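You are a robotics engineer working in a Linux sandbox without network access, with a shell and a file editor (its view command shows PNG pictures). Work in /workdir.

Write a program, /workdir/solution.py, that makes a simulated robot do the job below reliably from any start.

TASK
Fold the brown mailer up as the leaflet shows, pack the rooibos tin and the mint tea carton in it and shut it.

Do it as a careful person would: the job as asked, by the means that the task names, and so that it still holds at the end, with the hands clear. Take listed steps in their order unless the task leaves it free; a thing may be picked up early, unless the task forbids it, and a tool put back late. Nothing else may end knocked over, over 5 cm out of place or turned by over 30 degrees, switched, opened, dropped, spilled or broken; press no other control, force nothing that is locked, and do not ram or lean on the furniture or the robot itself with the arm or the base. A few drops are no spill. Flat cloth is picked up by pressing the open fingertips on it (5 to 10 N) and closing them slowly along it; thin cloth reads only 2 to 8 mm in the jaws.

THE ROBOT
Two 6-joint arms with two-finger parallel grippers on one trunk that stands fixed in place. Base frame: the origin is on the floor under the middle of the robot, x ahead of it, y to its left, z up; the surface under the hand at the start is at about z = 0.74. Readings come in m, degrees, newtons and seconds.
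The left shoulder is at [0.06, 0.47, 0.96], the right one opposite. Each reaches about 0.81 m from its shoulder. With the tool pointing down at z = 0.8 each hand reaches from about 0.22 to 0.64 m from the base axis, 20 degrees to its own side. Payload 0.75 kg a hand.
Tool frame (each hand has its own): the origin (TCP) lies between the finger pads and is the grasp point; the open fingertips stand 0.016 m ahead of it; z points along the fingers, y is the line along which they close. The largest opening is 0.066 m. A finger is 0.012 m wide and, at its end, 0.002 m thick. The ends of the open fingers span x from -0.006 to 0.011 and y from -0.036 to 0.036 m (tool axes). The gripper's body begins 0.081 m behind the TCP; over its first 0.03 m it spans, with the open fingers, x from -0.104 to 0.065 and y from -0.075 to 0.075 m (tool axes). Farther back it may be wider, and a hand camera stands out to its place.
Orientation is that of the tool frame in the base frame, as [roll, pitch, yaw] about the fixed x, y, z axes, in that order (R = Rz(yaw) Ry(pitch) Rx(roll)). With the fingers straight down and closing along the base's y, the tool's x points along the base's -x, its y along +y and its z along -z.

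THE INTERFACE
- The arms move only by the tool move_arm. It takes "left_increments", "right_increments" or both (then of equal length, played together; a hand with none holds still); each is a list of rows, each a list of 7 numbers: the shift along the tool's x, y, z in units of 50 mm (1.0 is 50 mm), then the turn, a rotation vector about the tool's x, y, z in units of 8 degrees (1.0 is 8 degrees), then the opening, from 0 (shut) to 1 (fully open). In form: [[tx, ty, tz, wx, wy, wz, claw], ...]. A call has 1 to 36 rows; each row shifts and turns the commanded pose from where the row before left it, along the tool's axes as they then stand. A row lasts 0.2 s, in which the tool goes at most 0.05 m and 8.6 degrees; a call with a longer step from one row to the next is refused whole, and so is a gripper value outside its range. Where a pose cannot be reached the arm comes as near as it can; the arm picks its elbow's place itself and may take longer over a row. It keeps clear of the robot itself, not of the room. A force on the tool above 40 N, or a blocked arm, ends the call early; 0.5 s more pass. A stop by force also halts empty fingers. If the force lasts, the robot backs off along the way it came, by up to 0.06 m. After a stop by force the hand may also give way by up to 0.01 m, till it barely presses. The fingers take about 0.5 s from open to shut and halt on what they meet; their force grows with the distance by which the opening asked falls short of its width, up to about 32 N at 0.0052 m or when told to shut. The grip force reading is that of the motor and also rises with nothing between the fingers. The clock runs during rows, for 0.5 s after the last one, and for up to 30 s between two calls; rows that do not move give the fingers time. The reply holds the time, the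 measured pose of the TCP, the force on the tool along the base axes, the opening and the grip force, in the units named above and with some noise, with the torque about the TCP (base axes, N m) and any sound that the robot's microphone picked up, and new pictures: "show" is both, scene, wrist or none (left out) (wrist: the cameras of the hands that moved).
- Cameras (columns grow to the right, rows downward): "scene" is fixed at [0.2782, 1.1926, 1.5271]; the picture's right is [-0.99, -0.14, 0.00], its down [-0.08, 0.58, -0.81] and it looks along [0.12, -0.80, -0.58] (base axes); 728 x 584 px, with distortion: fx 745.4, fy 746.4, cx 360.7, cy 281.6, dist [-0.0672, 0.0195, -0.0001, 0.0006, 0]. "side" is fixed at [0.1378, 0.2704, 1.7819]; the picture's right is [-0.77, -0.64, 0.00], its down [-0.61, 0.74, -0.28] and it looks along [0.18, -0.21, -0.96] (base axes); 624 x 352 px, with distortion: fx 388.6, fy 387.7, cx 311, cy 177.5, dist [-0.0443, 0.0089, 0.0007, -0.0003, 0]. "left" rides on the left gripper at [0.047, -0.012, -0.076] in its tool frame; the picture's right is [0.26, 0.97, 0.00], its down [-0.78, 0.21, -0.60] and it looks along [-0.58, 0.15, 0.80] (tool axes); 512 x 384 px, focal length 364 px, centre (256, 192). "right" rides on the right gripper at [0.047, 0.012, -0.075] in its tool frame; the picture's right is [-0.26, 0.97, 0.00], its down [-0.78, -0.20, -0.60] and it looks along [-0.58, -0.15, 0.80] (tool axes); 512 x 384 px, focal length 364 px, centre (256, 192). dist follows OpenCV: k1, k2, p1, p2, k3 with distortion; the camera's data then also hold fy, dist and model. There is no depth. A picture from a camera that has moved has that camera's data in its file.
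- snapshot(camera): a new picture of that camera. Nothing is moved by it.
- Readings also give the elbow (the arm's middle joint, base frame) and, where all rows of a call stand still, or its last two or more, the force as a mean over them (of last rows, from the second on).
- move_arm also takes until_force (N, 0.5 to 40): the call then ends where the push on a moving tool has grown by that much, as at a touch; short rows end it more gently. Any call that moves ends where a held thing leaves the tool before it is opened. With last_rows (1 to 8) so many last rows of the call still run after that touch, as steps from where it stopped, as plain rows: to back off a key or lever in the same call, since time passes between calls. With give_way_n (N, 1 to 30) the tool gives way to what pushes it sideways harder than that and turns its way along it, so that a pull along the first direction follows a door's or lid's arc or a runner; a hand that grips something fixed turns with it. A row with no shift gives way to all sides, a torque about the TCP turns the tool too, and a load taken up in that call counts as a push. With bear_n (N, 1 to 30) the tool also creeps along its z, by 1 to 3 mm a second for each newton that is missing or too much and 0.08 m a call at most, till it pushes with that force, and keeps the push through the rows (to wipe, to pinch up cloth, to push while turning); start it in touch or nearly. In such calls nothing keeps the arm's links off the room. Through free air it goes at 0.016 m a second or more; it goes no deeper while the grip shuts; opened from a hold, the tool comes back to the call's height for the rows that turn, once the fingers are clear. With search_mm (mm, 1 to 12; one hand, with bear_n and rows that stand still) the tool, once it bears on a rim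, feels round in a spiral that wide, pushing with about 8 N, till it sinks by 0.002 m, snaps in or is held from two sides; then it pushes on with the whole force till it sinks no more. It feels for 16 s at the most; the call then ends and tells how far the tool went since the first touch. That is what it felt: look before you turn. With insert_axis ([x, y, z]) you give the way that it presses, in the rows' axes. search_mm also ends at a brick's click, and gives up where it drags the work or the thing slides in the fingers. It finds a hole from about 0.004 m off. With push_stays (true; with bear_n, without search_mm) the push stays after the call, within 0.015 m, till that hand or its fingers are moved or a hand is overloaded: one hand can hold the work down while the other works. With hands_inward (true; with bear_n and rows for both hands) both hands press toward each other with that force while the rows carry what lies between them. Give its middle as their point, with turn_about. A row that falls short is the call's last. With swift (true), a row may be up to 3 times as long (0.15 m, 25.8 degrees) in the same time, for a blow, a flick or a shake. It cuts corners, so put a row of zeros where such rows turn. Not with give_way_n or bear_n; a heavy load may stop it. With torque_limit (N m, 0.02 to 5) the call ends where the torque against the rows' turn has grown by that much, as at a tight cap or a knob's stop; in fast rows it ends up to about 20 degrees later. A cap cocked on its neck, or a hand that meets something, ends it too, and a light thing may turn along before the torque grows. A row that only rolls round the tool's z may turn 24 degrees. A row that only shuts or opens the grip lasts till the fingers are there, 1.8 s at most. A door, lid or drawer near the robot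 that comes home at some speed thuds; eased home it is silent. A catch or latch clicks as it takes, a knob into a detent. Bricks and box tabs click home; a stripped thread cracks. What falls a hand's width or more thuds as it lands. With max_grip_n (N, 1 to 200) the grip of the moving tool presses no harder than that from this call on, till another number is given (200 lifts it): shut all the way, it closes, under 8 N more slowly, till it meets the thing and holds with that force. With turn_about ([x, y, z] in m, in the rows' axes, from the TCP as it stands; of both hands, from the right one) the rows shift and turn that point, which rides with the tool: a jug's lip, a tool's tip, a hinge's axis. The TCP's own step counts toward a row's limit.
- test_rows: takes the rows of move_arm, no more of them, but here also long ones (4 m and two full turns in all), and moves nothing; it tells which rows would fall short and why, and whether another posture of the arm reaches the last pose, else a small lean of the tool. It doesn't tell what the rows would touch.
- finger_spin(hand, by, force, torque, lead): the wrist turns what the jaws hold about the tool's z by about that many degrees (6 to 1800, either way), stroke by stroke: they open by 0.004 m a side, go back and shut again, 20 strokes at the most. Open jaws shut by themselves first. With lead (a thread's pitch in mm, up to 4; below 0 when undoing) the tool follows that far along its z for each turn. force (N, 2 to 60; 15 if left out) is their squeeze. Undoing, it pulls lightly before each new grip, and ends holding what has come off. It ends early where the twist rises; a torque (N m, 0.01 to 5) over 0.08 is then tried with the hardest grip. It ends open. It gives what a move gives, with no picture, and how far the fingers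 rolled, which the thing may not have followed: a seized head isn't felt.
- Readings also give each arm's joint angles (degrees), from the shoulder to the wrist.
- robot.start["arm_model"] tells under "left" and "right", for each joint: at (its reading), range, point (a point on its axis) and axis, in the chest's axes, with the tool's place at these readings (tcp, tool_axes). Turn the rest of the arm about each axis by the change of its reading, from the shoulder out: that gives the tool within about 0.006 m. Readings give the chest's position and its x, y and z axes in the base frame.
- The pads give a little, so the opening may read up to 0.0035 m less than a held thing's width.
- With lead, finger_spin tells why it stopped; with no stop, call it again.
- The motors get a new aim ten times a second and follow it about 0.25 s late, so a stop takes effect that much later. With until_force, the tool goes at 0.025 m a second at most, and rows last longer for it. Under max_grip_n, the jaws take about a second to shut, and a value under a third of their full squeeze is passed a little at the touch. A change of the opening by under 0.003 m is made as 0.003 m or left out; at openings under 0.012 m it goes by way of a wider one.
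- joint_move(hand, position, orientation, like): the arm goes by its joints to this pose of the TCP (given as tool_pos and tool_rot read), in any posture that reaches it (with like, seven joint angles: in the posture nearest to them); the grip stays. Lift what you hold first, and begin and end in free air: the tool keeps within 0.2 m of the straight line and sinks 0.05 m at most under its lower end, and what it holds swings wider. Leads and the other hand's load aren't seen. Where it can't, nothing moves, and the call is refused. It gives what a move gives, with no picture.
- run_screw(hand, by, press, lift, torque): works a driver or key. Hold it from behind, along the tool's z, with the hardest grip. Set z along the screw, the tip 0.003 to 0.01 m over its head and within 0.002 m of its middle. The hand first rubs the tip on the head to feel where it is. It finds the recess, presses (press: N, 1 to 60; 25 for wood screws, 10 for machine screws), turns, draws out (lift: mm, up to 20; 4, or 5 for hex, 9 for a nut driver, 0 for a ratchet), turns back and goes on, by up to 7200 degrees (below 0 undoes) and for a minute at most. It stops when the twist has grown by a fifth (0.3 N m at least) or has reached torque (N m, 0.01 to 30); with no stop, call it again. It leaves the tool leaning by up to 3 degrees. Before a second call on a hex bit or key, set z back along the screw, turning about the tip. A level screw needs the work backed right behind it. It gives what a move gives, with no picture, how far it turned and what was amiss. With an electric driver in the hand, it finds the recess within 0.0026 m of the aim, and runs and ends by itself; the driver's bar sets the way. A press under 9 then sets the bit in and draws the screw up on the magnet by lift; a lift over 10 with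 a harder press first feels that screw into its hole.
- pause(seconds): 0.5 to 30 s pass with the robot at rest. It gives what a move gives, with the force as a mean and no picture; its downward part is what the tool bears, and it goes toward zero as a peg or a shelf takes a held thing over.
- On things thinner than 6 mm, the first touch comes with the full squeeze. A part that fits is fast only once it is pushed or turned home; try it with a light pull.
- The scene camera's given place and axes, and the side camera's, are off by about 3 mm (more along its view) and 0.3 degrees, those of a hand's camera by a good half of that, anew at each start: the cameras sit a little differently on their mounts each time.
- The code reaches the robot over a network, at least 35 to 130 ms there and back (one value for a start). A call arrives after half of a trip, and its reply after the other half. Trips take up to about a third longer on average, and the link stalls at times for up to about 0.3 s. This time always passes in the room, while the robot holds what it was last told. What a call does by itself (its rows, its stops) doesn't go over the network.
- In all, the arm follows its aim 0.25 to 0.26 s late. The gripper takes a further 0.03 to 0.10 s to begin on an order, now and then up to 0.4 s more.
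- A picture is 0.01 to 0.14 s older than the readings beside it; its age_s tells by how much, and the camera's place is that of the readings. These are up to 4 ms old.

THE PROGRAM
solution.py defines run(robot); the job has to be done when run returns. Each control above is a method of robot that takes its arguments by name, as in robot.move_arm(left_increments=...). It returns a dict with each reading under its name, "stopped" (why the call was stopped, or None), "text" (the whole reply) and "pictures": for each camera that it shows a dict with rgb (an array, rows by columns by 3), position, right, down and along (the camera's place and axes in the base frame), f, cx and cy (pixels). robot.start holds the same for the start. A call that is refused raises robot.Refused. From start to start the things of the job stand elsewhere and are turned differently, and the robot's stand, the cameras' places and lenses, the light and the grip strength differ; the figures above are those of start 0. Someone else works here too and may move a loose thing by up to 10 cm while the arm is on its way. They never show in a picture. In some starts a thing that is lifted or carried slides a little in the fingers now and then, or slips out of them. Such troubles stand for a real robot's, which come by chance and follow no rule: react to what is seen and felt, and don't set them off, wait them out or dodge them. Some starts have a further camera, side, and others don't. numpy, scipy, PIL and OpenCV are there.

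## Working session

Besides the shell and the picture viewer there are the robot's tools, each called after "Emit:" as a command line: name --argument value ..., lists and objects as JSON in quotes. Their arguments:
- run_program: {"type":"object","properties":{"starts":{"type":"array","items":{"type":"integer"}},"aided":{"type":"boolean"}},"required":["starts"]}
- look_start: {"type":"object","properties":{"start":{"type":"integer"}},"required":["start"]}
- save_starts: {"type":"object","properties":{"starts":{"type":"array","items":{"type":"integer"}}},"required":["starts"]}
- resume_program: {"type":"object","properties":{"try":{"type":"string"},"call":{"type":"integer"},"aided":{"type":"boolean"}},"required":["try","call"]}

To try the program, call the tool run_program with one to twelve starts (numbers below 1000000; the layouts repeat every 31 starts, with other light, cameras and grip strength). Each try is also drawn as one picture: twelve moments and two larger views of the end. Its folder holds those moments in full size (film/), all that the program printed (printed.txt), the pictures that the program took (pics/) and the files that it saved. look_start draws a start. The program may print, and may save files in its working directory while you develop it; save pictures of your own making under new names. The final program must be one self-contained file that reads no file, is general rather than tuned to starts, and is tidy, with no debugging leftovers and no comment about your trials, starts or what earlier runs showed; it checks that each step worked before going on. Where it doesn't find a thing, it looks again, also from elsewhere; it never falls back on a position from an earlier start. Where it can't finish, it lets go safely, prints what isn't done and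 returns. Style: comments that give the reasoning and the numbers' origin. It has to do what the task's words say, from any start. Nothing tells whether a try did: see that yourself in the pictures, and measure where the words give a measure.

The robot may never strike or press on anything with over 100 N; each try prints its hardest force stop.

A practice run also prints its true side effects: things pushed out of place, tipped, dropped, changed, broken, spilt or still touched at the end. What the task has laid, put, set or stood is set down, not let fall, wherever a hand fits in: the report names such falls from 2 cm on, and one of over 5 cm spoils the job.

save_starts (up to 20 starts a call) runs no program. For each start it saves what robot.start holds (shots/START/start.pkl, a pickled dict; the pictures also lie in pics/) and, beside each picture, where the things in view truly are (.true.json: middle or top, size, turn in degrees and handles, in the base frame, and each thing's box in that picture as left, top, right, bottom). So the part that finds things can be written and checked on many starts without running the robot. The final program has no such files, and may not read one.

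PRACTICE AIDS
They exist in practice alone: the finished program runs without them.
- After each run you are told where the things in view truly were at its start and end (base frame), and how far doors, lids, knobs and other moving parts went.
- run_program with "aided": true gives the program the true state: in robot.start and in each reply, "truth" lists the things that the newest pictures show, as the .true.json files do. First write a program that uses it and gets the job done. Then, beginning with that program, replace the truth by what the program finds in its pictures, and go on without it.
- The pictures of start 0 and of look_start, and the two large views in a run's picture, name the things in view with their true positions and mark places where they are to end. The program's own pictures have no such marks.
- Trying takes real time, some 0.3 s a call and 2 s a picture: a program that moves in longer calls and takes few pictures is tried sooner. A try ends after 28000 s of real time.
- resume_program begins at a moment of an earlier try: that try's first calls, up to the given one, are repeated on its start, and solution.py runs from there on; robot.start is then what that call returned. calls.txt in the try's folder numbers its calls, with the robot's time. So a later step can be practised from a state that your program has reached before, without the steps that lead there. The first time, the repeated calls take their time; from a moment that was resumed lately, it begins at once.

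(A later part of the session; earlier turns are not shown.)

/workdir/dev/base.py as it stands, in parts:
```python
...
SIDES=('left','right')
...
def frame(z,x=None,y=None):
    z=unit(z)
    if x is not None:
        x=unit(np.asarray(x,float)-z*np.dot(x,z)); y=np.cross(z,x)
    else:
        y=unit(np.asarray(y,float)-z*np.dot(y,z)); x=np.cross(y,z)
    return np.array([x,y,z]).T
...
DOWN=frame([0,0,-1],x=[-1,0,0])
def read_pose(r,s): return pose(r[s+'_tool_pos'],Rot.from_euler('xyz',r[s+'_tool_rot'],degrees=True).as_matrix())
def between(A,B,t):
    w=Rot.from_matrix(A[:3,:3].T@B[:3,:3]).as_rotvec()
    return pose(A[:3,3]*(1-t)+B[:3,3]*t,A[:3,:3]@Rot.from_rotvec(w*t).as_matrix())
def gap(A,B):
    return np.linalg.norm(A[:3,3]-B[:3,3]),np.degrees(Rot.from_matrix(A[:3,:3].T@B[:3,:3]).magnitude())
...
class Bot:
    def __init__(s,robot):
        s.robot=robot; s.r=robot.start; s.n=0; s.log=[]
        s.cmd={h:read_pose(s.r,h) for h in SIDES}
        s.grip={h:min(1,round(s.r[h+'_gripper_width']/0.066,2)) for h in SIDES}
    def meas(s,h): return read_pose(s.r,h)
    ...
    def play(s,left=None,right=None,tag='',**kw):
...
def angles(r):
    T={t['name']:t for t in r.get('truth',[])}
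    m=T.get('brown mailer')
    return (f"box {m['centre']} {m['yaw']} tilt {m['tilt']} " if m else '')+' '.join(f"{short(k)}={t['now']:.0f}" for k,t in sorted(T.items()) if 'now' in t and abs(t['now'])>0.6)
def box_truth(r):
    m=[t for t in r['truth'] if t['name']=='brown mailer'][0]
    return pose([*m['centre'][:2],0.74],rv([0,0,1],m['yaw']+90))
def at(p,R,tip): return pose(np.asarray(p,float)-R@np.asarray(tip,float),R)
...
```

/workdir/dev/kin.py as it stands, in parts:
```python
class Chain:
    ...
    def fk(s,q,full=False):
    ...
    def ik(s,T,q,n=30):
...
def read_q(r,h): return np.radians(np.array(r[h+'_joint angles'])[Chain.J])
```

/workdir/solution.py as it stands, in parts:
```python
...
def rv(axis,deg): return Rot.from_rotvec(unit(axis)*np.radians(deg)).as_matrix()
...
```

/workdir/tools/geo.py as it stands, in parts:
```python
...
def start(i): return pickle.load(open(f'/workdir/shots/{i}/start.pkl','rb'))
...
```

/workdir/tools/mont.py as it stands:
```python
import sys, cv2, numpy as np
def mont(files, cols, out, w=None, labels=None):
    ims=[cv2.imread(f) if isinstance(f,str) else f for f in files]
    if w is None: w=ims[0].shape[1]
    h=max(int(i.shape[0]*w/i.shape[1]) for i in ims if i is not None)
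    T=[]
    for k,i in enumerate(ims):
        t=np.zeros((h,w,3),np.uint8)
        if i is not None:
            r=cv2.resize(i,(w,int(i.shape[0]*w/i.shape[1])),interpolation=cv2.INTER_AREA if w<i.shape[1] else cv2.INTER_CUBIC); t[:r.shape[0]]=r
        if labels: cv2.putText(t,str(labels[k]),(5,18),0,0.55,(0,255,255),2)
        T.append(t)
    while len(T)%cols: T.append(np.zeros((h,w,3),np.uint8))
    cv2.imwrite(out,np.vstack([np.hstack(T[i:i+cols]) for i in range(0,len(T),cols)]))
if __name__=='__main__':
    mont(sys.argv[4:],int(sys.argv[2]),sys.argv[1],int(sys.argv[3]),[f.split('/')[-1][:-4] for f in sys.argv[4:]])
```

```bash
cd /workdir; grep -e 'press l' -e 'side l' runs/005*/out.txt | cut -c1-150
```

```text
#50 press l t=65.8 pos [399.1 198.8 772.2] err [-0.9 -1.2 -3.8] [ 0.1  1.  -0.2] F [5.0, -5.1, -1.3] w 0.0 
#51 press l t=66.7 pos [400.5 197.8 772.1] err [ 0.5 -2.2  0.1] [-0.2  0.5 -0.1] F [4.5, -4.0, 0.1] w 0.0 
#52 press l t=67.5 pos [401.4 197.1 772. ] err [ 1.4 -2.9  4. ] [-0.5  0.2 -0.1] F [3.0, -3.0, 1.0] w 0.0 
#53 press l t=68.4 pos [402.7 196.1 771.5] err [ 2.7 -3.9  7.5] [-0.8 -0.2 -0.1] F [1.7, -1.2, 3.7] w 0.0 
#54 press l t=69.2 pos [403.2 196.2 768.8] err [ 3.2 -3.8  8.8] [-0.8 -0.3 -0. ] F [2.7, -2.1, 4.1] w 0.0 
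#55 press l t=70.1 pos [402.7 196.  766.3] err [ 2.7 -4.   8.3] [-0.8 -0.2 -0. ] F [1.8, -1.0, 4.1] w 0.0 
#56 press l t=70.9 pos [402.4 196.5 763.7] err [ 2.4 -3.5  7.7] [-0.7 -0.1 -0. ] F [0.5, -0.4, 4.6] w 0.0 
#57 press l t=71.8 pos [401.8 196.7 761.3] err [ 1.8 -3.3  7.3] [-0.6 -0.  -0. ] F [0.0, 0.9, 3.9] w 0.0 
#58 press l t=72.6 pos [401.8 196.7 759.8] err [ 1.8 -3.3  7.8] [-0.6 -0.  -0. ] F [-1.4, 0.9, 6.2] w 0.0 
#59 press l t=73.4 pos [401.9 196.7 759.7] err [ 1.9 -3.3  9.7] [-0.6 -0.  -0. ] F [-2.4, 1.4, 10.2] w 0.0 
#60 press l t=74.3 pos [402.3 196.4 759.6] err [ 2.3 -3.6 11.6] [-0.7 -0.1 -0. ] F [-2.4, 3.1, 16.0] w 0.0 
#61 press l t=75.2 pos [402.3 196.4 759.5] err [ 2.3 -3.6 13.5] [-0.7 -0.2 -0. ] F [-5.5, 5.0, 17.3] w 0.0 
#62 press l t=76.0 pos [402.5 196.3 759.3] err [ 2.5 -3.7 15.3] [-0.7 -0.2 -0.1] F [-5.5, 5.5, 20.9] w 0.0 
#63 side l t=76.9 pos [403.2 195.9 759.5] err [ 0.2 -4.1 15.5] [-0.8 -0.3 -0.2] F [-14.4, 10.3, 21.0] w 0.0 
#64 side l t=77.8 pos [406.3 193.9 759.5] err [ 0.3 -6.1 15.5] [-1.  -0.6 -0.4] F [-15.4, 9.8, 20.4] w 0.0 
#65 side l t=78.6 pos [406.5 193.8 759.5] err [ 6.5 -6.2 15.5] [-1.  -0.6 -0.4] F [2.6, -0.1, 22.0] w 0.0 
#66 side l t=79.5 pos [406.4 194.  759.6] err [ 6.4 -9.  15.6] [-1.3 -0.9 -0.3] F [3.4, -3.9, 21.0] w 0.0 
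#67 side l t=80.4 pos [406.4 194.2 759.7] err [  6.4 -11.8  15.7] [-1.5 -1.3 -0.3] F [5.6, -7.2, 17.5] w 0.0 
#68 side l t=81.2 pos [406.3 194.1 759.8] err [ 6.3 -5.9 15.8] [-1.5 -1.3 -0.3] F [-3.2, 4.4, 16.0] w 0.0 
```

```bash
cd /workdir; cat > tmp/t.py <<'E'
exec(open('dev/base.py').read()); exec(open('dev/kin.py').read())
d=pickle.load(open(f'shots/23/start.pkl','rb')); L=pickle.load(open('runs/005_start23/log.pkl','rb'))
for h in SIDES:
    c=Chain(d['arm_model'][h]); D=[]; prev=None
    for l in L:
        r=l['r']
        q=read_q(r,h); M=read_pose(r,h); qm=c.ik(M,q); qc=c.ik(l['cmd'][h],q); T,J,_=c.fk(qm,True)
        D.append((qc-qm,J,np.array(r[h+'_contact_force']),np.array(r[h+'_moment']),l['tag'],qm-(qm if prev is None else prev),qm)); prev=qm
    for name,fn in dict(exact=lambda J:np.linalg.inv(J.T)[:3],pinv=lambda J:np.linalg.pinv(J[:3].T),first3=lambda J:np.c_[np.linalg.inv(J[:3,:3].T),np.zeros((3,3))]).items():
        A=np.vstack([np.c_[-fn(J)*dq,fn(J)] for dq,J,*_ in D]); y=np.concatenate([x[2] for x in D])
        k=np.linalg.lstsq(A,y,rcond=None)[0]; print(h,name,k.round(1),np.std(A@k-y).round(2))
    for j in range(6):
        a=np.array([(np.degrees(x[5][j]),np.degrees(x[0][j])) for x in D if x[4]=='free'][1:])
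        P=a[a[:,0]>0.5,1];N=a[a[:,0]<-0.5,1];Z=a[abs(a[:,0])<=0.5,1]
        print(j,'pos %.2f+-%.2f neg %.2f+-%.2f'%(P.mean(),P.std(),N.mean(),N.std()), 'rest',Z.min().round(2),Z.max().round(2))
    if h=='left':
        for x in D[:48]: print(np.degrees(x[5]).round(1),np.degrees(x[0]).round(2))
E
python3 tmp/t.py
```

```text
left exact [100.7 124.1  77.9  11.2  61.4 -17.4   0.7  -1.    0.   -1.1   0.2  -0.9] 2.99
left pinv [    139.      133.4     365.4     333.5     160.  -388483.3      -0.9      -1.        1.5       0.5      -0.9   -1240.1] 3.32
left first3 [ 91.6 126.6 117.6   0.   -0.    0.   -0.2  -0.9   0.3   0.    0.    0. ] 3.89
0 pos 0.22+-0.33 neg -0.19+-0.28 rest -0.3 0.21
1 pos 0.75+-0.15 neg -1.75+-0.31 rest -1.76 0.84
2 pos 0.59+-0.22 neg -0.64+-0.25 rest -0.94 0.68
3 pos 0.12+-0.34 neg -0.38+-0.29 rest -0.42 0.25
4 pos 0.29+-0.29 neg -0.42+-0.24 rest -0.56 -0.56
5 pos 0.09+-0.47 neg -0.21+-0.27 rest -0.06 0.05
[0. 0. 0. 0. 0. 0.] [ 0.07  0.9   0.07 -0.24 -0.16  0.25]
[-2.2  0.   3.3  0.6 -5.5 -2.9] [-0.26  0.17  0.08  0.52 -0.16 -0.32]
[ 7.6 -0.6  7.7 -1.  -6.5  7.1] [ 0.08 -1.37  0.39  0.17 -0.53 -0.25]
[-5.2  0.7 -9.8 -0.4 11.6 -3.5] [-0.23  0.97 -0.94 -0.15  0.54 -0.22]
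[-1.2  0.3 -0.1  1.3 -3.3 -2. ] [-0.31  0.84  0.36  0.27 -0.41 -0.11]
[ 3.5  0.3 -0.2 -0.8  4.9  5.7] [ 0.17  0.69 -0.67 -0.2   0.7  -0.09]
[-1.4 -0.1 -0.4 -1.  -0.5 -1.9] [-0.34  0.19 -0.52 -0.1  -0.21 -0.26]
[-4.2  0.8 -2.2  4.5  1.8 -3.2] [-0.28  0.63 -0.39  0.35  0.14 -0.17]
[-4.3 -0.8  3.4  1.2 -6.  -6.5] [-0.1  -1.97  1.    0.32 -0.89 -0.1 ]
[ 7.9 -0.2  0.3 -5.3  2.4  7.6] [ 0.21 -0.1  -0.94 -0.15  0.54  0.12]
[ 0.1 -0.  -3.6  2.   3.3 -1.2] [ 0.16 -0.14 -0.82  0.39  0.42 -0.01]
[ -9.   -2.5   7.    8.1  -9.7 -10.1] [-0.21 -1.79  0.8   0.2  -0.53 -0.27]
[ -0.9  21.4 -36.2  -8.8  18.9 -56.8] [ 0.27  0.49 -0.14 -0.04 -0.27 -1.08]
[-1.  -1.   6.7  0.  -4.3 -5.2] [-0.36 -2.2   0.86  0.16 -0.62 -0.72]
[ 4.7 -0.9  0.5 -6.9  4.  17. ] [ 0.23 -2.04  0.11 -0.33  0.62  0.38]
[ -3.5   1.2  -4.2   6.7  -1.  -12.9] [-0.2   0.72 -0.72  0.22  0.   -0.27]
[-0.7  2.1 -1.5  2.9 -1.4 -0.1] [ 0.13  0.73 -0.65  0.16 -0.41 -0.03]
[ 0.8 -1.7  1.5 -1.2 -2.9  4.1] [ 1.43 -2.12  0.37 -0.14 -0.63 -1.01]
[ 0.4 -0.1 -0.  -1.9  4.4 -3.7] [ 0.21  0.29 -0.31 -0.27 -0.11 -0.05]
[ -1.2   4.2 -11.4  -0.2   9.6   3.1] [ 1.    0.82 -1.03  0.25  0.21 -1.1 ]
[ -3.   -3.9  14.    5.4 -15.  -13.3] [-0.27 -2.22  0.83  0.08 -0.7  -0.39]
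[ 4.2 -0.1 -1.6 -5.   3.4  9.7] [ 0.03 -0.28 -0.72 -0.27  0.54  0.32]
[-1.4  2.  -5.9  0.2  7.9  0.9] [-0.33  0.87 -1.01 -0.04  0.66 -0.02]
[ 2.8 -7.9 17.  -0.4 -8.5  2.3] [ 0.14 -1.87  0.45 -0.22 -0.03  0.25]
[-23.1 -15.6  47.8  83.2 -21.6 -34.8] [-0.39 -1.42  0.58  0.16  0.11 -0.2 ]
[-1.3 -0.  -0.3 -2.5  3.8 -1.1] [-0.35  0.3  -0.53 -0.69  0.05 -0.07]
[ -3.    7.7  -1.6   9.4   8.6 -10. ] [-0.48  0.78 -0.3  -0.3   0.31 -0.34]
[  3.5  -9.3   1.4 -10.  -10.1  14.1] [ 0.08 -1.48  0.33 -1.04 -0.47  0.58]
[-2.3 -0.2 -2.1 -4.6  1.4  6. ] [-0.27 -0.65 -0.61 -0.45  0.    0.09]
[  5.1   2.2   2.4  13.4 -10.4 -20.5] [-0.1   0.6   0.4  -0.84 -0.62  0.34]
[-1.8 -1.7  0.3 -6.8  7.1 13.3] [-0.35 -1.38  0.33 -0.4   0.19  0.22]
[-2.9 -1.   2.2 -0.1  2.2 -7.9] [-0.42 -1.44  0.57 -0.42  0.05 -0.  ]
[ 4.  -0.1 -6.1 -9.9 -7.5 13. ] [ 0.04  0.31 -0.69 -0.97 -0.52  0.55]
[-1.8  0.1  4.7 11.1  5.4 -7.8] [-0.31 -0.1   0.67  0.21  0.05 -0.24]
[-0.1  0.2  0.1  5.5  0.6 -2.3] [-0.18  0.6   0.03 -0.46 -0.05  0.31]
[-6.2  0.2  2.9 -8.4 -0.5  0.3] [-0.51 -0.73  0.48 -0.83 -0.56  0.05]
[ 27.5  10.7 -47.8 -65.2  39.8  48.9] [ 0.24  0.96 -0.81 -0.37  0.68  0.33]
[-0.1  0.3  0.1  0.3  1.5  0.7] [-0.3   0.42  0.68  0.24  0.13 -0.13]
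[-2.   0.1  3.  10.9 -6.7 -1.5] [-0.13  0.56  0.73  0.6  -0.47 -0.24]
[  2.3  -0.   -0.  -10.1   1.    0.2] [ 0.18 -1.76  0.1  -0.46 -0.15 -0.06]
[-2.8  1.6 -7.6  2.6  8.3 -0.8] [-0.16  0.83 -0.59  0.24  0.61 -0.08]
[ -4.3  -7.7  18.9   0.6 -11.8  -9.7] [-0.19 -1.75  0.74 -0.1  -0.29 -0.16]
[  6.1   5.3 -14.6  -3.4   7.1  11.3] [ 0.28  0.47 -0.28 -0.26  0.3   0.26]
[-0.9 -2.9  9.4 -0.5 -6.3 -3.2] [-0.16 -1.83  0.77 -0.24 -0.33 -0.51]
[ 1.3 -0.1 -0.2 -3.  -2.3 -0.6] [ 0.16 -0.99 -0.33 -0.37 -0.4  -0.3 ]
[-1.2  2.2 -7.3  3.7  6.6  1.5] [-0.24  0.93 -0.69  0.12  0.57  0.33]
[ 2.   4.  -4.2 -1.   3.5  3.6] [ 0.17  0.75 -0.5  -0.23  0.52  0.09]
[  2.    0.4   6.3  -2.  -12.3  -3.9] [ 0.15  0.8   0.48 -0.35 -0.4  -0.13]
right exact [106.2 135.4  62.   21.1  78.    5.8  -3.1   0.4   1.2   3.2   0.4   2.8] 2.97
right pinv [    124.      116.6     426.4     266.3     241.5 -102531.2      -1.2      -0.2       0.4       1.4      -0.5    -183.6] 3.01
right first3 [107.  116.2 132.2  -0.    0.    0.   -0.2  -0.6   0.4   0.    0.    0. ] 3.9
0 pos 0.21+-0.37 neg -0.19+-0.40 rest -0.25 0.45
1 pos 0.70+-0.19 neg -1.51+-0.41 rest -1.53 1.01
2 pos 0.57+-0.31 neg -0.60+-0.21 rest -0.67 0.87
3 pos 0.17+-0.22 neg -0.39+-0.32 rest -0.79 0.28
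4 pos 0.17+-0.19 neg -0.62+-0.25 rest -0.56 -0.56
5 pos -0.05+-0.54 neg -0.36+-0.21 rest -0.5 0.09
```

```bash
cd /workdir; cat > dev/ctl.py <<'E'
LEAD=np.radians([[0.2,0.7,0.55,0.15,0.25,0.1],[-0.2,-1.5,-0.55,-0.3,-0.4,-0.2]])
class Bot2(Bot):
    def __init__(s,robot):
        super().__init__(robot)
        s.chain={h:Chain(robot.start['arm_model'][h]) for h in SIDES} if 'arm_model' in robot.start else {h:Chain(ARM[h]) for h in SIDES}
        s.des=dict(s.cmd); s.qd={h:s.q(h) for h in SIDES}; s.lead={h:np.zeros(6) for h in SIDES}; s.dir={h:np.zeros(6) for h in SIDES}
    def q(s,h): return s.chain[h].ik(s.meas(h),read_q(s.r,h))
    def plan(s,h,targets,g=None,v=0.03,w=6):
        out=[];A=s.des[h]; g=s.grip[h] if g is None else g
        for B in (targets if isinstance(targets,list) else [targets]):
            d,a=gap(A,B); n=max(1,int(np.ceil(max(d/v,a/w))))
            out+=[(between(A,B,(k+1)/n),g) for k in range(n)]; A=B
        return out
    def follow(s,left=None,right=None,**kw):
        P={}
        for h,pl in (('left',left),('right',right)):
            if not pl: continue
            c=s.chain[h]; P[h]=[]; A=s.cmd[h]
            for T,g in pl:
                q=c.ik(T,s.qd[h]); d=q-s.qd[h]
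                for j in range(6):
                    if abs(d[j])>2e-4 and np.sign(d[j])!=s.dir[h][j]:
                        s.dir[h][j]=np.sign(d[j]); s.lead[h][j]=LEAD[0 if d[j]>0 else 1,j]
                s.qd[h]=q; s.des[h]=T; B=c.fk(q+s.lead[h])
                dd,a=gap(A,B); n=int(np.ceil(max(dd/0.049,a/7.9,1)))
                P[h]+=[(between(A,B,(k+1)/n),g) for k in range(n)]; A=B
        r=s.play(**P,**kw)
        if r['stopped']:
            for h in P: s.des[h]=s.meas(h); s.qd[h]=s.q(h); s.lead[h][:]=0; s.dir[h][:]=0
        return r
    def report(s,P,tag=''):
        for h in P:
            M=s.meas(h); C=s.des[h]
            print(f"#{s.n} {tag} {h[0]} t={s.r['clock']:.0f}",(M[:3,3]*1e3).round(1),'err',((M[:3,3]-C[:3,3])*1e3).round(1),np.degrees(Rot.from_matrix(M[:3,:3]@C[:3,:3].T).as_rotvec()).round(1),'F',s.r[h+'_contact_force'],'w',s.r[h+'_gripper_width'],(s.r['stopped'] or '')[:90])
        s.log.append(dict(tag=tag,r=s.r,cmd=dict(s.cmd),des=dict(s.des)))
    def to(s,h,T,g=None,v=0.03,w=6,**kw): return s.follow(**{h:s.plan(h,T,g,v,w)},**kw)
    def settle(s,hands,tol=0.001,n=3,**kw):
        for _ in range(n):
            P={}
            for h in hands:
                d,a=gap(s.meas(h),s.des[h])
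                if d<tol and a<0.7: continue
                e=s.qd[h]-s.q(h)
                for j in range(6):
                    if abs(e[j])<np.radians(0.05): continue
                    if np.sign(e[j])==s.dir[h][j]: s.lead[h][j]+=e[j]
                    else: s.dir[h][j]=np.sign(e[j]); s.lead[h][j]=LEAD[0 if e[j]>0 else 1,j]
                P[h]=[(s.des[h],s.grip[h])]*2
            if not P: break
            s.follow(**P,tag='settle',**kw)
    def shift(s,h,d,**kw):
        T=s.des[h].copy(); T[:3,3]+=d; return s.to(h,T,**kw)
    def touch(s,h,step=0.002,n=15):
        for k in range(n):
            z=s.meas(h)[2,3]; s.shift(h,[0,0,-step],tag='touch')
            if z-s.meas(h)[2,3]<0.3*step and s.r[h+'_contact_force'][2]>7: return
Bot=Bot2
E
cat > dev/e2.py <<'E'
def job(b):
    B=box_truth(b.r)
    TIP=[0.0025,0,0.016]; LOW=[0.0025,-0.034,0.016]
    R=frame([0,np.cos(np.radians(35)),-np.sin(np.radians(35))],x=[-1,0,0])
    b.follow(left=b.plan('left',[B@at([0,0.05,0.015],DOWN,TIP)],g=0),right=b.plan('right',[B@at([0,-0.242,0.02],R,LOW)]))
    b.settle(SIDES)
    b.touch('left'); b.shift('left',[0,0,-0.004])
    b.touch('right')
    for k in range(9):
        b.shift('right',[0,0.005,0],v=0.005,show='wrist'); print(angles(b.r))
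E
cat dev/base.py dev/kin.py dev/ctl.py dev/e2.py > solution.py
cat > tools/last.sh <<'E'
ls -d /workdir/runs/* | tail -1
E
```

```text
(no output)
```

Emit:
run_program --starts '[5]' --aided true

```text
start 5: the program ran to its end; ended at 30 s after 29 calls; force stops 1, the hardest at 42 N; side effects: mailer is still touched; mailer right inner is still touched; picture: runs/006_start5/film.png
truly, at the start (base frame, m): brown mailer middle [0.319, -0.059, 0.741], turned -86.0 degrees; rooibos tin middle [0.387, 0.291, 0.749], turned 49.0 degrees; brown mailer inside top [0.323, -0.059, 0.743], turned -86.0 degrees; mint tea carton middle [0.462, -0.34, 0.749], turned 59.0 degrees; brown mailer right back ear middle [0.413, -0.173, 0.741], turned to 0.0 degrees (shut 90.0, open 0.0); brown mailer right outer wall middle [0.327, -0.189, 0.741], turned to -0.0 degrees (shut 90.0, open 0.0); brown mailer right wall top middle [0.33, -0.224, 0.741], turned to 0.0 degrees (shut 90.0, open 0.0); brown mailer left wall top middle [0.307, 0.105, 0.741], turned to 0.0 degrees (shut 90.0, open 0.0); brown mailer left outer wall middle [0.31, 0.07, 0.741], turned to -0.0 degrees (shut 90.0, open 0.0); brown mailer left back ear middle [0.397, 0.066, 0.741], turned to 0.0 degrees (shut 90.0, open 0.0); brown mailer left inner wall middle [0.305, 0.139, 0.741], turned to 0.0 degrees (shut 90.0, open 0.0); brown mailer right inner wall middle [0.332, -0.258, 0.741], turned to 0.0 degrees (shut 90.0, open 0.0); brown mailer right lid wing middle [0.501, -0.157, 0.741], turned to 0.0 degrees (shut 90.0, open 0.0); brown mailer right front ear middle [0.24, -0.185, 0.741], turned to -0.0 degrees (shut 90.0, open 0.0); brown mailer back wall middle [0.407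, -0.053, 0.741], turned to -0.0 degrees (shut 90.0, open 0.0); brown mailer left front ear middle [0.224, 0.054, 0.741], turned to -0.0 degrees (shut 90.0, open 0.0)
truly, at the end (base frame, m): brown mailer middle [0.321, -0.035, 0.741], turned -89.0 degrees; rooibos tin middle [0.387, 0.291, 0.749], turned 49.0 degrees; brown mailer inside top [0.325, -0.035, 0.743], turned -89.0 degrees; mint tea carton middle [0.462, -0.34, 0.749], turned 59.0 degrees; brown mailer right inner wall middle [0.323, -0.235, 0.742], turned to 0.0 degrees (shut 90.0, open 0.0); brown mailer right wall top middle [0.323, -0.2, 0.742], turned to 0.0 degrees (shut 90.0, open 0.0); brown mailer back wall middle [0.409, -0.035, 0.741], turned to -0.0 degrees (shut 90.0, open 0.0); brown mailer front wall middle [0.233, -0.036, 0.742], turned to 0.1 degrees (shut 90.0, open 0.0); brown mailer right outer wall middle [0.322, -0.165, 0.742], turned to 0.0 degrees (shut 90.0, open 0.0); brown mailer left outer wall middle [0.319, 0.095, 0.742], turned to 0.0 degrees (shut 90.0, open 0.0); brown mailer left back ear middle [0.406, 0.085, 0.742], turned to 0.0 degrees (shut 90.0, open 0.0); brown mailer left front ear middle [0.233, 0.083, 0.742], turned to 0.0 degrees (shut 90.0, open 0.0); brown mailer right back ear middle [0.409, -0.154, 0.742], turned to 0.1 degrees (shut 90.0, open 0.0); brown mailer left wall top middle [0.319, 0.129, 0.742], turned to -0.0 degrees (shut 90.0, open 0.0); brown mailer right front ear middle [0.236, -0.156, 0.742], turned to 0.0 degrees (shut 90.0, open 0.0); brown mailer left inner wall middle [0.319, 0.164, 0.742], turned to -0.0 degrees (shut 90.0, open 0.0)
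truly, parts that move: brown mailer right back ear turns from 90 (shut) to 0 (open) degrees: 0 at the start, 0 to 0.1 on the way, 0.1 at the end; brown mailer right outer wall turns from 90 (shut) to 0 (open) degrees: -0 at the start, -0 to -0 on the way, 0 at the end; brown mailer right wall top turns from 90 (shut) to 0 (open) degrees: 0 at the start, 0 to 0 on the way, 0 at the end; brown mailer left wall top turns from 90 (shut) to 0 (open) degrees: 0 at the start, 0 to 0 on the way, -0 at the end; brown mailer left outer wall turns from 90 (shut) to 0 (open) degrees: -0 at the start, -0 to -0 on the way, 0 at the end; brown mailer left back ear turns from 90 (shut) to 0 (open) degrees: 0 at the start, 0 to 0 on the way, 0 at the end; brown mailer left inner wall turns from 90 (shut) to 0 (open) degrees: 0 at the start, 0 to 0 on the way, -0 at the end; brown mailer right inner wall turns from 90 (shut) to 0 (open) degrees: 0 at the start, 0 to 0 on the way, 0 at the end
```

```bash
cd /workdir; R=$(sh tools/last.sh); cut -c1-150 $R/out.txt; python3 tools/mont.py tmp/m.png 3 512 $(ls $R/pics/*right.png | tail -9)
```

```text
#1  l t=3 [315.2  -9.4 771.6] err [-2.8 -0.5  0.6] [-0.4 -0.1 -0. ] F [-6.5, 12.9, 3.3] w 0.0 
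#1  r t=3 [ 338.8 -291.   799.7] err [0.9 2.9 2.7] [0.1 0.1 0.1] F [0.8, 0.9, 3.3] w 0.066 
#2 settle l t=4 [320.2 -11.3 770.8] err [ 2.2 -2.4 -0.2] [-0.3 -0.5 -0.1] F [-7.1, 12.6, 2.1] w 0.0 
#2 settle r t=4 [ 338.3 -294.7  796.4] err [ 0.4 -0.8 -0.6] [ 0.5 -0.1 -0.3] F [3.1, 0.0, 4.0] w 0.066 
#3 settle l t=5 [317.5  -5.5 767.7] err [-0.5  3.4 -3.3] [ 1.   0.4 -0.1] F [7.4, -15.3, -4.5] w 0.0 
#3 settle r t=5 [ 342.4 -291.7  799. ] err [4.5 2.2 2. ] [ 0.1 -0.8  0.2] F [-3.0, -1.1, -6.3] w 0.066 
#4 settle l t=6 [317.   -7.4 768.6] err [-1.   1.5 -2.4] [ 0.5  0.2 -0.2] F [8.3, -13.4, -4.5] w 0.0 
#4 settle r t=6 [ 338.5 -292.1  797.2] err [0.6 1.8 0.2] [-0.1 -0.1  0.3] F [2.7, -0.2, 3.9] w 0.066 
#5 touch l t=7 [315.8  -7.9 765.6] err [-2.2  1.  -3.4] [ 0.1  0.1 -0.2] F [3.3, -4.9, 1.1] w 0.0 
#6 touch l t=8 [315.7  -8.1 764.6] err [-2.3  0.8 -2.4] [-0.   0.1 -0.2] F [2.6, -2.5, 3.6] w 0.0 
#7 touch l t=8 [315.4  -8.1 763.7] err [-2.6  0.8 -1.3] [-0.   0.1 -0.2] F [-0.3, 1.2, 3.8] w 0.0 
#8 touch l t=9 [315.5  -8.5 763.4] err [-2.5  0.4  0.4] [-0.1 -0.  -0.2] F [1.8, -1.1, 3.4] w 0.0 
#9 touch l t=10 [315.5  -8.3 760.3] err [-2.5  0.6 -0.7] [-0.1 -0.  -0.2] F [0.4, -0.3, 3.5] w 0.0 
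#10 touch l t=11 [315.4  -8.3 758.6] err [-2.6  0.6 -0.4] [-0.1 -0.  -0.2] F [0.1, 1.7, 6.4] w 0.0 
#11 touch l t=12 [315.5  -8.3 758.5] err [-2.5  0.6  1.5] [-0.1 -0.  -0.2] F [-4.3, 9.3, 8.0] w 0.0 
#12  l t=13 [318.  -13.  758.7] err [-0.  -4.1  5.7] [-0.6 -0.2  0.1] F [-9.2, 16.7, 10.6] w 0.0 
#13 touch r t=14 [ 342.3 -292.2  794.1] err [ 4.4  1.7 -0.9] [ 0.  -0.2 -0.1] F [-5.5, 1.0, 5.5] w 0.066 
#14 touch r t=14 [ 342.2 -291.9  792.4] err [ 4.3  2.  -0.6] [ 0.1 -0.2 -0.1] F [-5.7, 0.7, 4.0] w 0.066 
#15 touch r t=15 [ 342.2 -291.8  791. ] err [ 4.3  2.1 -0. ] [ 0.1 -0.1 -0.2] F [-5.4, -0.5, 5.7] w 0.066 
#16 touch r t=16 [ 342.1 -291.7  789. ] err [ 4.2  2.2 -0. ] [ 0.2 -0.1 -0.2] F [-5.8, -0.4, 5.7] w 0.066 
#17 touch r t=17 [ 342.1 -291.5  787.7] err [4.2 2.4 0.7] [ 0.2  0.  -0.1] F [-5.3, 0.6, 5.3] w 0.066 
#18 touch r t=18 [ 342.2 -291.7  785.5] err [4.3 2.2 0.5] [ 0.2 -0.2 -0.1] F [-4.2, 0.0, 5.8] w 0.066 
#19 touch r t=19 [ 342.3 -291.7  784.3] err [4.4 2.2 1.3] [ 0.2 -0.3 -0.1] F [-4.2, -2.2, 8.2] w 0.0658 
#20 touch r t=20 [ 342.5 -292.1  783.9] err [4.6 1.8 2.9] [ 0.3 -0.2 -0.2] F [-6.7, -3.2, 14.0] w 0.0647 
#21  r t=21 [ 342.8 -292.1  783.8] err [ 4.9 -3.2  2.8] [ 0.3  0.2 -0.6] F [-8.6, -18.5, 19.2] w 0.065 
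box [0.322, -0.065, 0.741] -86.0 tilt 0 
#22  r t=22 [ 343.5 -291.6  783.8] err [ 5.6 -7.7  2.8] [ 0.2  0.9 -1.4] F [0.3, 0.8, 3.2] w 0.065 stopped in row 2 (right hand): the force on the too
box [0.322, -0.065, 0.741] -86.0 tilt 0 
#23  r t=23 [ 343.9 -291.5  783.6] err [ 0.4 -4.9 -0.2] [-0.2  0.3 -0.3] F [-6.9, -15.4, 11.8] w 0.065 
box [0.322, -0.065, 0.741] -86.0 tilt 0 
#24  r t=24 [ 346.7 -287.7  784. ] err [ 3.2 -6.1  0.2] [-0.3 -0.1 -0.8] F [-6.8, -14.4, 14.4] w 0.0655 
box [0.322, -0.065, 0.741] -86.0 tilt 0 
#25  r t=25 [ 346.6 -277.8  784.3] err [ 3.1 -1.2  0.5] [-0.1 -0.5 -0.2] F [-5.6, -4.3, 9.0] w 0.0658 
box [0.321, -0.056, 0.742] -87.0 tilt 0 
#26  r t=26 [ 346.1 -271.7  784.3] err [ 2.6 -0.1  0.5] [-0.1 -0.6  0.1] F [-6.4, -3.1, 7.3] w 0.0658 
box [0.321, -0.05, 0.741] -88.0 tilt 0 
#27  r t=27 [ 346.1 -266.9  784.3] err [ 2.6 -0.3  0.5] [-0.1 -0.7  0. ] F [-4.0, -3.0, 8.5] w 0.0658 
box [0.321, -0.045, 0.741] -88.0 tilt 0 
#28  r t=28 [ 345.6 -262.5  784.5] err [ 2.1 -0.9  0.7] [-0.1 -0.6  0.1] F [-6.0, -4.0, 8.2] w 0.0658 
box [0.321, -0.041, 0.741] -89.0 tilt 0 
#29  r t=30 [ 345.1 -257.7  784.2] err [ 1.6 -1.1  0.4] [-0.1 -0.7  0. ] F [-4.8, -2.5, 7.6] w 0.0658 
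box [0.321, -0.036, 0.741] -89.0 tilt 0 
```

View /workdir/tmp/m.png

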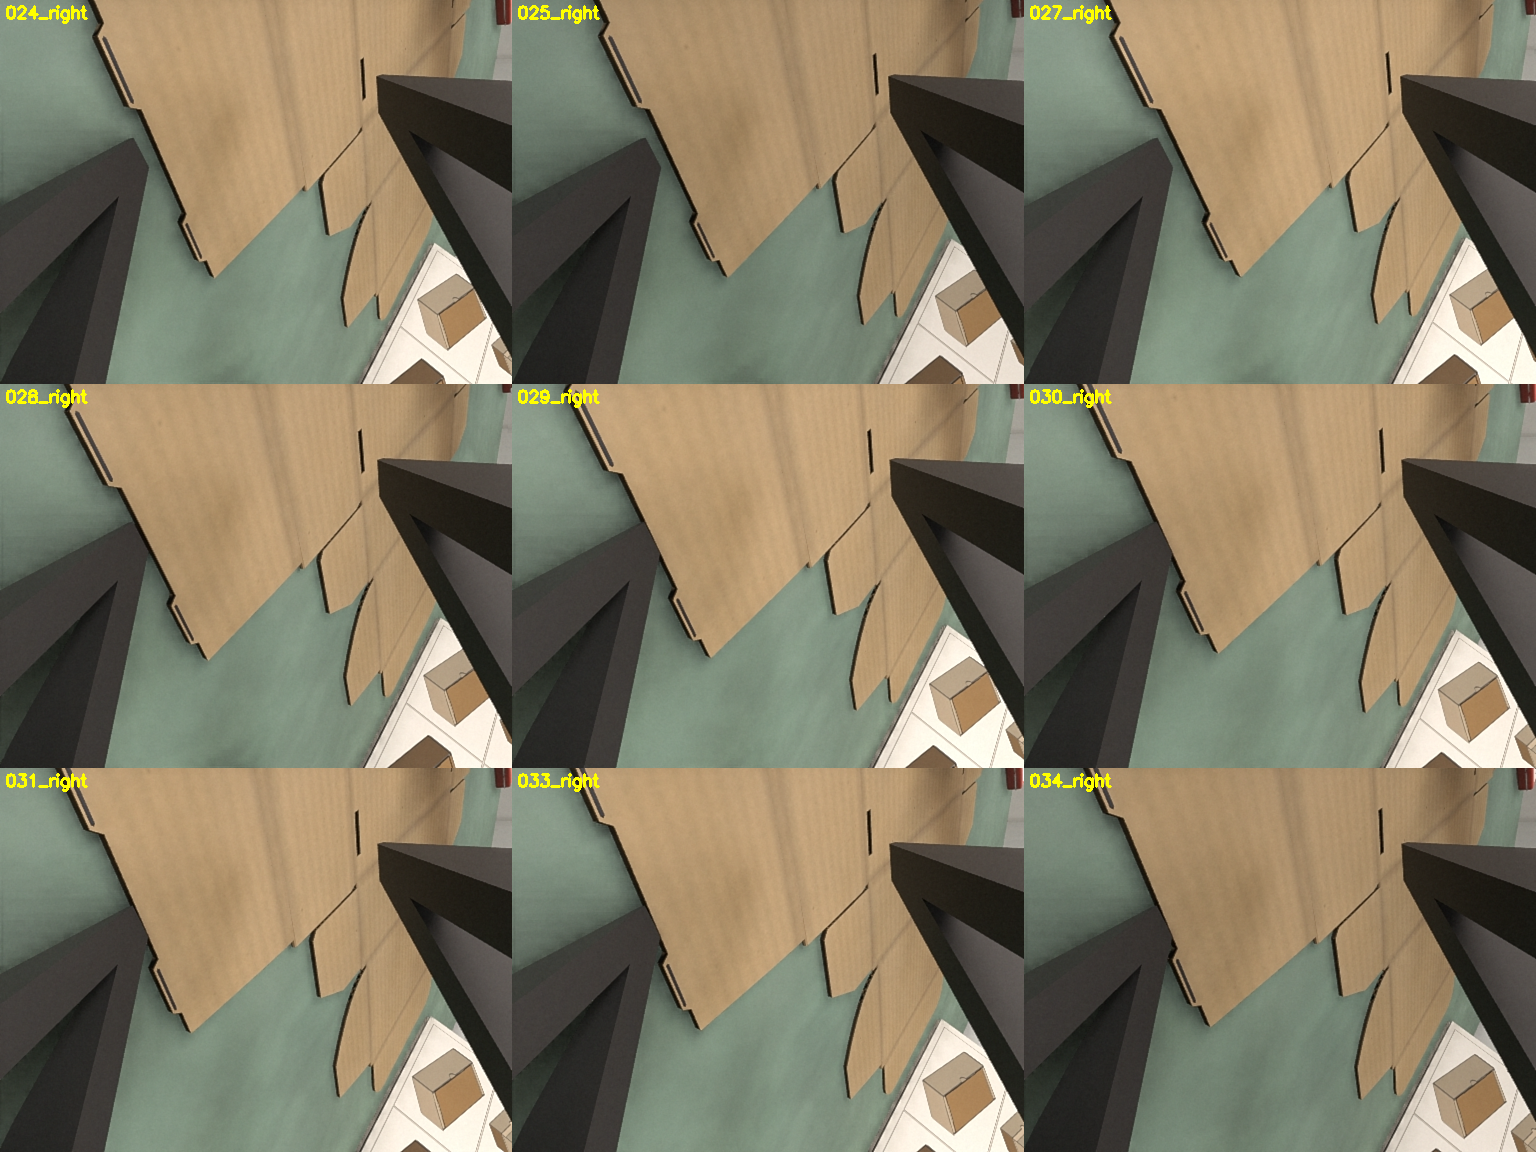

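```bash
cd /workdir; cat > tmp/t.py <<'E'
exec(open('dev/base.py').read()); exec(open('dev/kin.py').read())
d=pickle.load(open(f'shots/5/start.pkl','rb')); L=pickle.load(open('runs/006_start5/log.pkl','rb'))
for l in L[19:26]: print(l['r']['left_tool_pos'],l['r']['left_contact_force'])
print(L[21]['r']['stopped'])
for h in SIDES:
    c=Chain(d['arm_model'][h])
    for l in L[:12] if h=='left' else L[:4]+L[12:17]:
        r=l['r']; q=read_q(r,h); qm=c.ik(read_pose(r,h),q); qc=c.ik(l['cmd'][h],q); qd=c.ik(l['des'][h],q)
        print(h[0],'des-meas',np.degrees(qd-qm).round(2),'cmd-des',np.degrees(qc-qd).round(2),'cmd-meas',np.degrees(qc-qm).round(2))
E
python3 tmp/t.py
```

```text
[0.3186, -0.0142, 0.7584] [-5.4, 9.5, 6.7]
[0.3188, -0.0143, 0.7584] [-4.6, 8.2, 7.5]
[0.3187, -0.0143, 0.7586] [0.5, -0.8, 1.3]
[0.3188, -0.0143, 0.7586] [0.4, -1.1, -0.1]
[0.3188, -0.0143, 0.7586] [1.0, -1.1, 0.1]
[0.3192, -0.0139, 0.7588] [0.8, 0.0, 1.7]
[0.3193, -0.0139, 0.7588] [1.7, -1.1, 0.0]
stopped in row 2 (right hand): the force on the tool passed its limit at 42 N (the readings are from after the stop); the commanded pose is now the measured one
l des-meas [-0.26  0.56 -0.99 -0.08  0.84 -0.22] cmd-des [ 0.2   0.7  -0.55  0.15 -0.4   0.1 ] cmd-meas [-0.06  1.26 -1.54  0.07  0.44 -0.12]
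l des-meas [-0.04 -0.33  0.62  0.37  0.19 -0.09] cmd-des [-0.2   1.26 -1.54 -0.3   0.25 -0.2 ] cmd-meas [-0.24  0.93 -0.92  0.07  0.44 -0.29]
l des-meas [ 0.07 -0.41  0.12  0.16 -0.74  0.11] cmd-des [-0.2  -1.5   0.55  0.15  0.44 -0.29] cmd-meas [-0.13 -1.91  0.67  0.31 -0.3  -0.18]
l des-meas [-0.03 -0.25 -0.    0.03 -0.28  0.16] cmd-des [ 0.2  -1.91  0.67  0.31 -0.4   0.1 ] cmd-meas [ 0.17 -2.16  0.67  0.33 -0.68  0.26]
l des-meas [-0.13 -0.03 -0.66 -0.06  0.56  0.09] cmd-des [ 0.2   0.7   0.67  0.31 -0.4   0.1 ] cmd-meas [0.07 0.67 0.01 0.25 0.16 0.19]
l des-meas [-0.14  0.11 -0.73 -0.1   0.58  0.11] cmd-des [ 0.2   0.7   0.67  0.31 -0.4   0.1 ] cmd-meas [ 0.06  0.81 -0.07  0.2   0.18  0.21]
l des-meas [-0.17  0.25 -0.79 -0.1   0.49  0.08] cmd-des [ 0.2   0.7   0.67  0.31 -0.4   0.1 ] cmd-meas [ 0.03  0.95 -0.12  0.2   0.09  0.18]
l des-meas [-0.2   0.44 -0.81 -0.05  0.46  0.03] cmd-des [ 0.2   0.7   0.67  0.31 -0.4   0.1 ] cmd-meas [ 0.    1.14 -0.14  0.26  0.06  0.13]
l des-meas [-0.19  0.36 -0.88 -0.05  0.61  0.04] cmd-des [ 0.2   0.7   0.67  0.31 -0.4   0.1 ] cmd-meas [ 0.01  1.06 -0.22  0.26  0.21  0.14]
l des-meas [-0.19  0.4  -0.9  -0.05  0.59  0.03] cmd-des [ 0.2   0.7   0.67  0.31 -0.4   0.1 ] cmd-meas [ 0.01  1.1  -0.23  0.26  0.19  0.13]
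l des-meas [-0.19  0.6  -0.89 -0.05  0.38  0.04] cmd-des [ 0.2   0.7   0.67  0.31 -0.4   0.1 ] cmd-meas [ 0.01  1.3  -0.22  0.26 -0.02  0.14]
l des-meas [-0.18  0.32  0.57 -0.07 -0.26 -0.25] cmd-des [ 0.2   0.7  -0.55  0.31 -0.4   0.1 ] cmd-meas [ 0.02  1.02  0.02  0.24 -0.66 -0.15]
r des-meas [-0.52  0.39  0.24  0.03 -0.13 -0.85] cmd-des [-0.2   0.7   0.55  0.15  0.25 -0.2 ] cmd-meas [-0.72  1.09  0.79  0.18  0.12 -1.05]
r des-meas [ 0.37 -0.38 -0.07 -0.5  -0.36  0.77] cmd-des [-0.72  1.09  0.79  0.15 -0.4  -1.05] cmd-meas [-0.34  0.71  0.71 -0.35 -0.76 -0.29]
r des-meas [-0.38  0.16  0.69 -0.14  0.03 -0.06] cmd-des [ 0.2  -1.5  -0.55 -0.3  -0.76  0.1 ] cmd-meas [-0.18 -1.34  0.14 -0.44 -0.73  0.04]
r des-meas [-0.38  0.    0.26  0.07  0.08 -0.22] cmd-des [-0.2   0.7   0.55 -0.44 -0.76 -0.2 ] cmd-meas [-0.58  0.7   0.81 -0.37 -0.68 -0.42]
r des-meas [-0.28 -0.45  0.84 -0.23  0.07 -0.24] cmd-des [-0.2   0.7  -0.55  0.15 -0.76 -0.2 ] cmd-meas [-0.48  0.25  0.29 -0.08 -0.69 -0.44]
r des-meas [-0.3  -0.44  0.82 -0.3  -0.02 -0.22] cmd-des [-0.2   0.7  -0.55  0.15 -0.76 -0.2 ] cmd-meas [-0.5   0.26  0.27 -0.15 -0.77 -0.42]
r des-meas [-0.32 -0.31  0.78 -0.28 -0.03 -0.45] cmd-des [-0.2   0.7  -0.55  0.15 -0.76 -0.2 ] cmd-meas [-0.52  0.39  0.23 -0.13 -0.78 -0.65]
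r des-meas [-0.3  -0.36  0.77 -0.35 -0.11 -0.36] cmd-des [-0.2   0.7  -0.55  0.15 -0.76 -0.2 ] cmd-meas [-0.5   0.34  0.22 -0.2  -0.87 -0.56]
r des-meas [-0.34 -0.24  0.85 -0.11 -0.19 -0.7 ] cmd-des [-0.2   0.7  -0.55  0.15 -0.76 -0.2 ] cmd-meas [-0.54  0.46  0.3   0.04 -0.95 -0.9 ]
```

```bash
cd /workdir; python3 - <<'E'
s=open('dev/ctl.py').read()
s=s.replace("s.log.append(dict(tag=tag,r=s.r,cmd=dict(s.cmd),des=dict(s.des)))","s.log.append(dict(tag=tag,r=s.r,n=s.n,cmd=dict(s.cmd),des=dict(s.des),state=pickle.dumps({k:v for k,v in s.__dict__.items() if k not in ('robot','log','r','chain')})))")
s=s.replace("        s.des=dict(s.cmd); s.qd=","        s.des=dict(s.cmd); s.qd=").replace("    def q(s,h):","        if STATE: s.__dict__.update(pickle.loads(STATE))\n    def q(s,h):",1)
open('dev/ctl.py','w').write(s)
E
cat > tools/mk.py <<'E'
# usage: mk.py script [try call]  -> solution.py (dev build, optional embedded state for resume)
import sys,pickle,glob
import numpy as np
src=''.join(open(f'/workdir/dev/{f}.py').read()+'\n' for f in ('base','kin','ctl'))
st=None; arm=None
if len(sys.argv)>2:
    R=glob.glob(f'/workdir/runs/{sys.argv[2]}*')[0]
    L=pickle.load(open(R+'/log.pkl','rb')); st=[l for l in L if l.get('n')==int(sys.argv[3])][-1]['state']
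    arm=pickle.load(open(f"/workdir/shots/{int(R.split('start')[1].split('_')[0])%31}/start.pkl",'rb'))['arm_model']
open('/workdir/solution.py','w').write(src+f'STATE={st!r}\nARM={arm!r}\n'+open(f'/workdir/dev/{sys.argv[1]}.py').read())
E
cat > dev/e2.py <<'E'
def job(b):
    B=box_truth(b.r)
    TIP=[0.0025,0,0.016]; LOW=[0.0025,-0.034,0.016]
    R=frame([0,np.cos(np.radians(35)),-np.sin(np.radians(35))],x=[-1,0,0])
    b.follow(left=b.plan('left',[B@at([0,0.05,0.012],rv([0,0,1],-90)@DOWN,TIP)]),right=b.plan('right',[B@at([0,-0.238,0.014],R,LOW)]))
    b.touch('left'); b.shift('left',[0,0,-0.006])
    for k in range(8):
        b.shift('right',[0,0,-0.002])
        if b.meas('right')[2,3]<0.7848: break
    for k in range(8):
        b.shift('right',[0,0.002,0],v=0.005,show='wrist'); print(angles(b.r))
        if b.r['right_contact_force'][1]<-18: break
    for k in range(5):
        b.shift('right',[0,0.0005,0.003],v=0.002,show='wrist'); print(angles(b.r))
E
python3 tools/mk.py e2
```

```text
(no output)
```

Emit:
run_program --starts '[5]' --aided true

```text
start 5: the program ran to its end; ended at 23 s after 22 calls; force stops 0; side effects: mailer is still touched; mailer right inner is still touched; picture: runs/007_start5/film.png
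truly, at the start (base frame, m): brown mailer middle [0.319, -0.059, 0.741], turned -86.0 degrees; rooibos tin middle [0.387, 0.291, 0.749], turned 49.0 degrees; brown mailer inside top [0.323, -0.059, 0.743], turned -86.0 degrees; mint tea carton middle [0.462, -0.34, 0.749], turned 59.0 degrees; brown mailer right back ear middle [0.413, -0.173, 0.741], turned to 0.0 degrees (shut 90.0, open 0.0); brown mailer right outer wall middle [0.327, -0.189, 0.741], turned to -0.0 degrees (shut 90.0, open 0.0); brown mailer right wall top middle [0.33, -0.224, 0.741], turned to 0.0 degrees (shut 90.0, open 0.0); brown mailer left wall top middle [0.307, 0.105, 0.741], turned to 0.0 degrees (shut 90.0, open 0.0); brown mailer left outer wall middle [0.31, 0.07, 0.741], turned to -0.0 degrees (shut 90.0, open 0.0); brown mailer left back ear middle [0.397, 0.066, 0.741], turned to 0.0 degrees (shut 90.0, open 0.0); brown mailer left inner wall middle [0.305, 0.139, 0.741], turned to 0.0 degrees (shut 90.0, open 0.0); brown mailer right inner wall middle [0.332, -0.258, 0.741], turned to 0.0 degrees (shut 90.0, open 0.0); brown mailer right lid wing middle [0.501, -0.157, 0.741], turned to 0.0 degrees (shut 90.0, open 0.0); brown mailer right front ear middle [0.24, -0.185, 0.741], turned to -0.0 degrees (shut 90.0, open 0.0); brown mailer back wall middle [0.407, -0.053, 0.741], turned to -0.0 degrees (shut 90.0, open 0.0); brown mailer left front ear middle [0.224, 0.054, 0.741], turned to -0.0 degrees (shut 90.0, open 0.0)
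truly, at the end (base frame, m): brown mailer middle [0.32, -0.063, 0.741], turned -86.0 degrees; rooibos tin middle [0.387, 0.291, 0.749], turned 49.0 degrees; brown mailer inside top [0.324, -0.062, 0.743], turned -86.0 degrees; mint tea carton middle [0.462, -0.34, 0.749], turned 59.0 degrees; brown mailer right inner wall middle [0.334, -0.261, 0.749], turned to 3.5 degrees (shut 90.0, open 0.0); brown mailer right wall top middle [0.331, -0.227, 0.744], turned to 3.5 degrees (shut 90.0, open 0.0); brown mailer left outer wall middle [0.311, 0.067, 0.741], turned to 0.0 degrees (shut 90.0, open 0.0); brown mailer back wall middle [0.408, -0.057, 0.741], turned to 0.0 degrees (shut 90.0, open 0.0); brown mailer right outer wall middle [0.329, -0.192, 0.743], turned to 1.8 degrees (shut 90.0, open 0.0); brown mailer front wall middle [0.233, -0.069, 0.742], turned to 0.1 degrees (shut 90.0, open 0.0); brown mailer left back ear middle [0.398, 0.063, 0.742], turned to 0.0 degrees (shut 90.0, open 0.0); brown mailer left front ear middle [0.226, 0.051, 0.742], turned to 0.0 degrees (shut 90.0, open 0.0); brown mailer left wall top middle [0.309, 0.102, 0.742], turned to -0.0 degrees (shut 90.0, open 0.0); brown mailer right front ear middle [0.242, -0.188, 0.742], turned to -0.0 degrees (shut 90.0, open 0.0); brown mailer right back ear middle [0.415, -0.177, 0.742], turned to 0.0 degrees (shut 90.0, open 0.0); brown mailer left inner wall middle [0.307, 0.136, 0.742], turned to -0.0 degrees (shut 90.0, open 0.0)
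truly, parts that move: brown mailer right back ear turns from 90 (shut) to 0 (open) degrees: 0 at the start, 0 to 0 on the way, 0 at the end; brown mailer right outer wall turns from 90 (shut) to 0 (open) degrees: -0 at the start, -0 to 1.8 on the way, 1.8 at the end; brown mailer right wall top turns from 90 (shut) to 0 (open) degrees: 0 at the start, 0 to 3.5 on the way, 3.5 at the end; brown mailer left wall top turns from 90 (shut) to 0 (open) degrees: 0 at the start, 0 to 0 on the way, -0 at the end; brown mailer left outer wall turns from 90 (shut) to 0 (open) degrees: -0 at the start, -0 to -0 on the way, 0 at the end; brown mailer left back ear turns from 90 (shut) to 0 (open) degrees: 0 at the start, 0 to 0 on the way, 0 at the end; brown mailer left inner wall turns from 90 (shut) to 0 (open) degrees: 0 at the start, 0 to 0 on the way, -0 at the end; brown mailer right inner wall turns from 90 (shut) to 0 (open) degrees: 0 at the start, 0 to 3.5 on the way, 3.5 at the end
```

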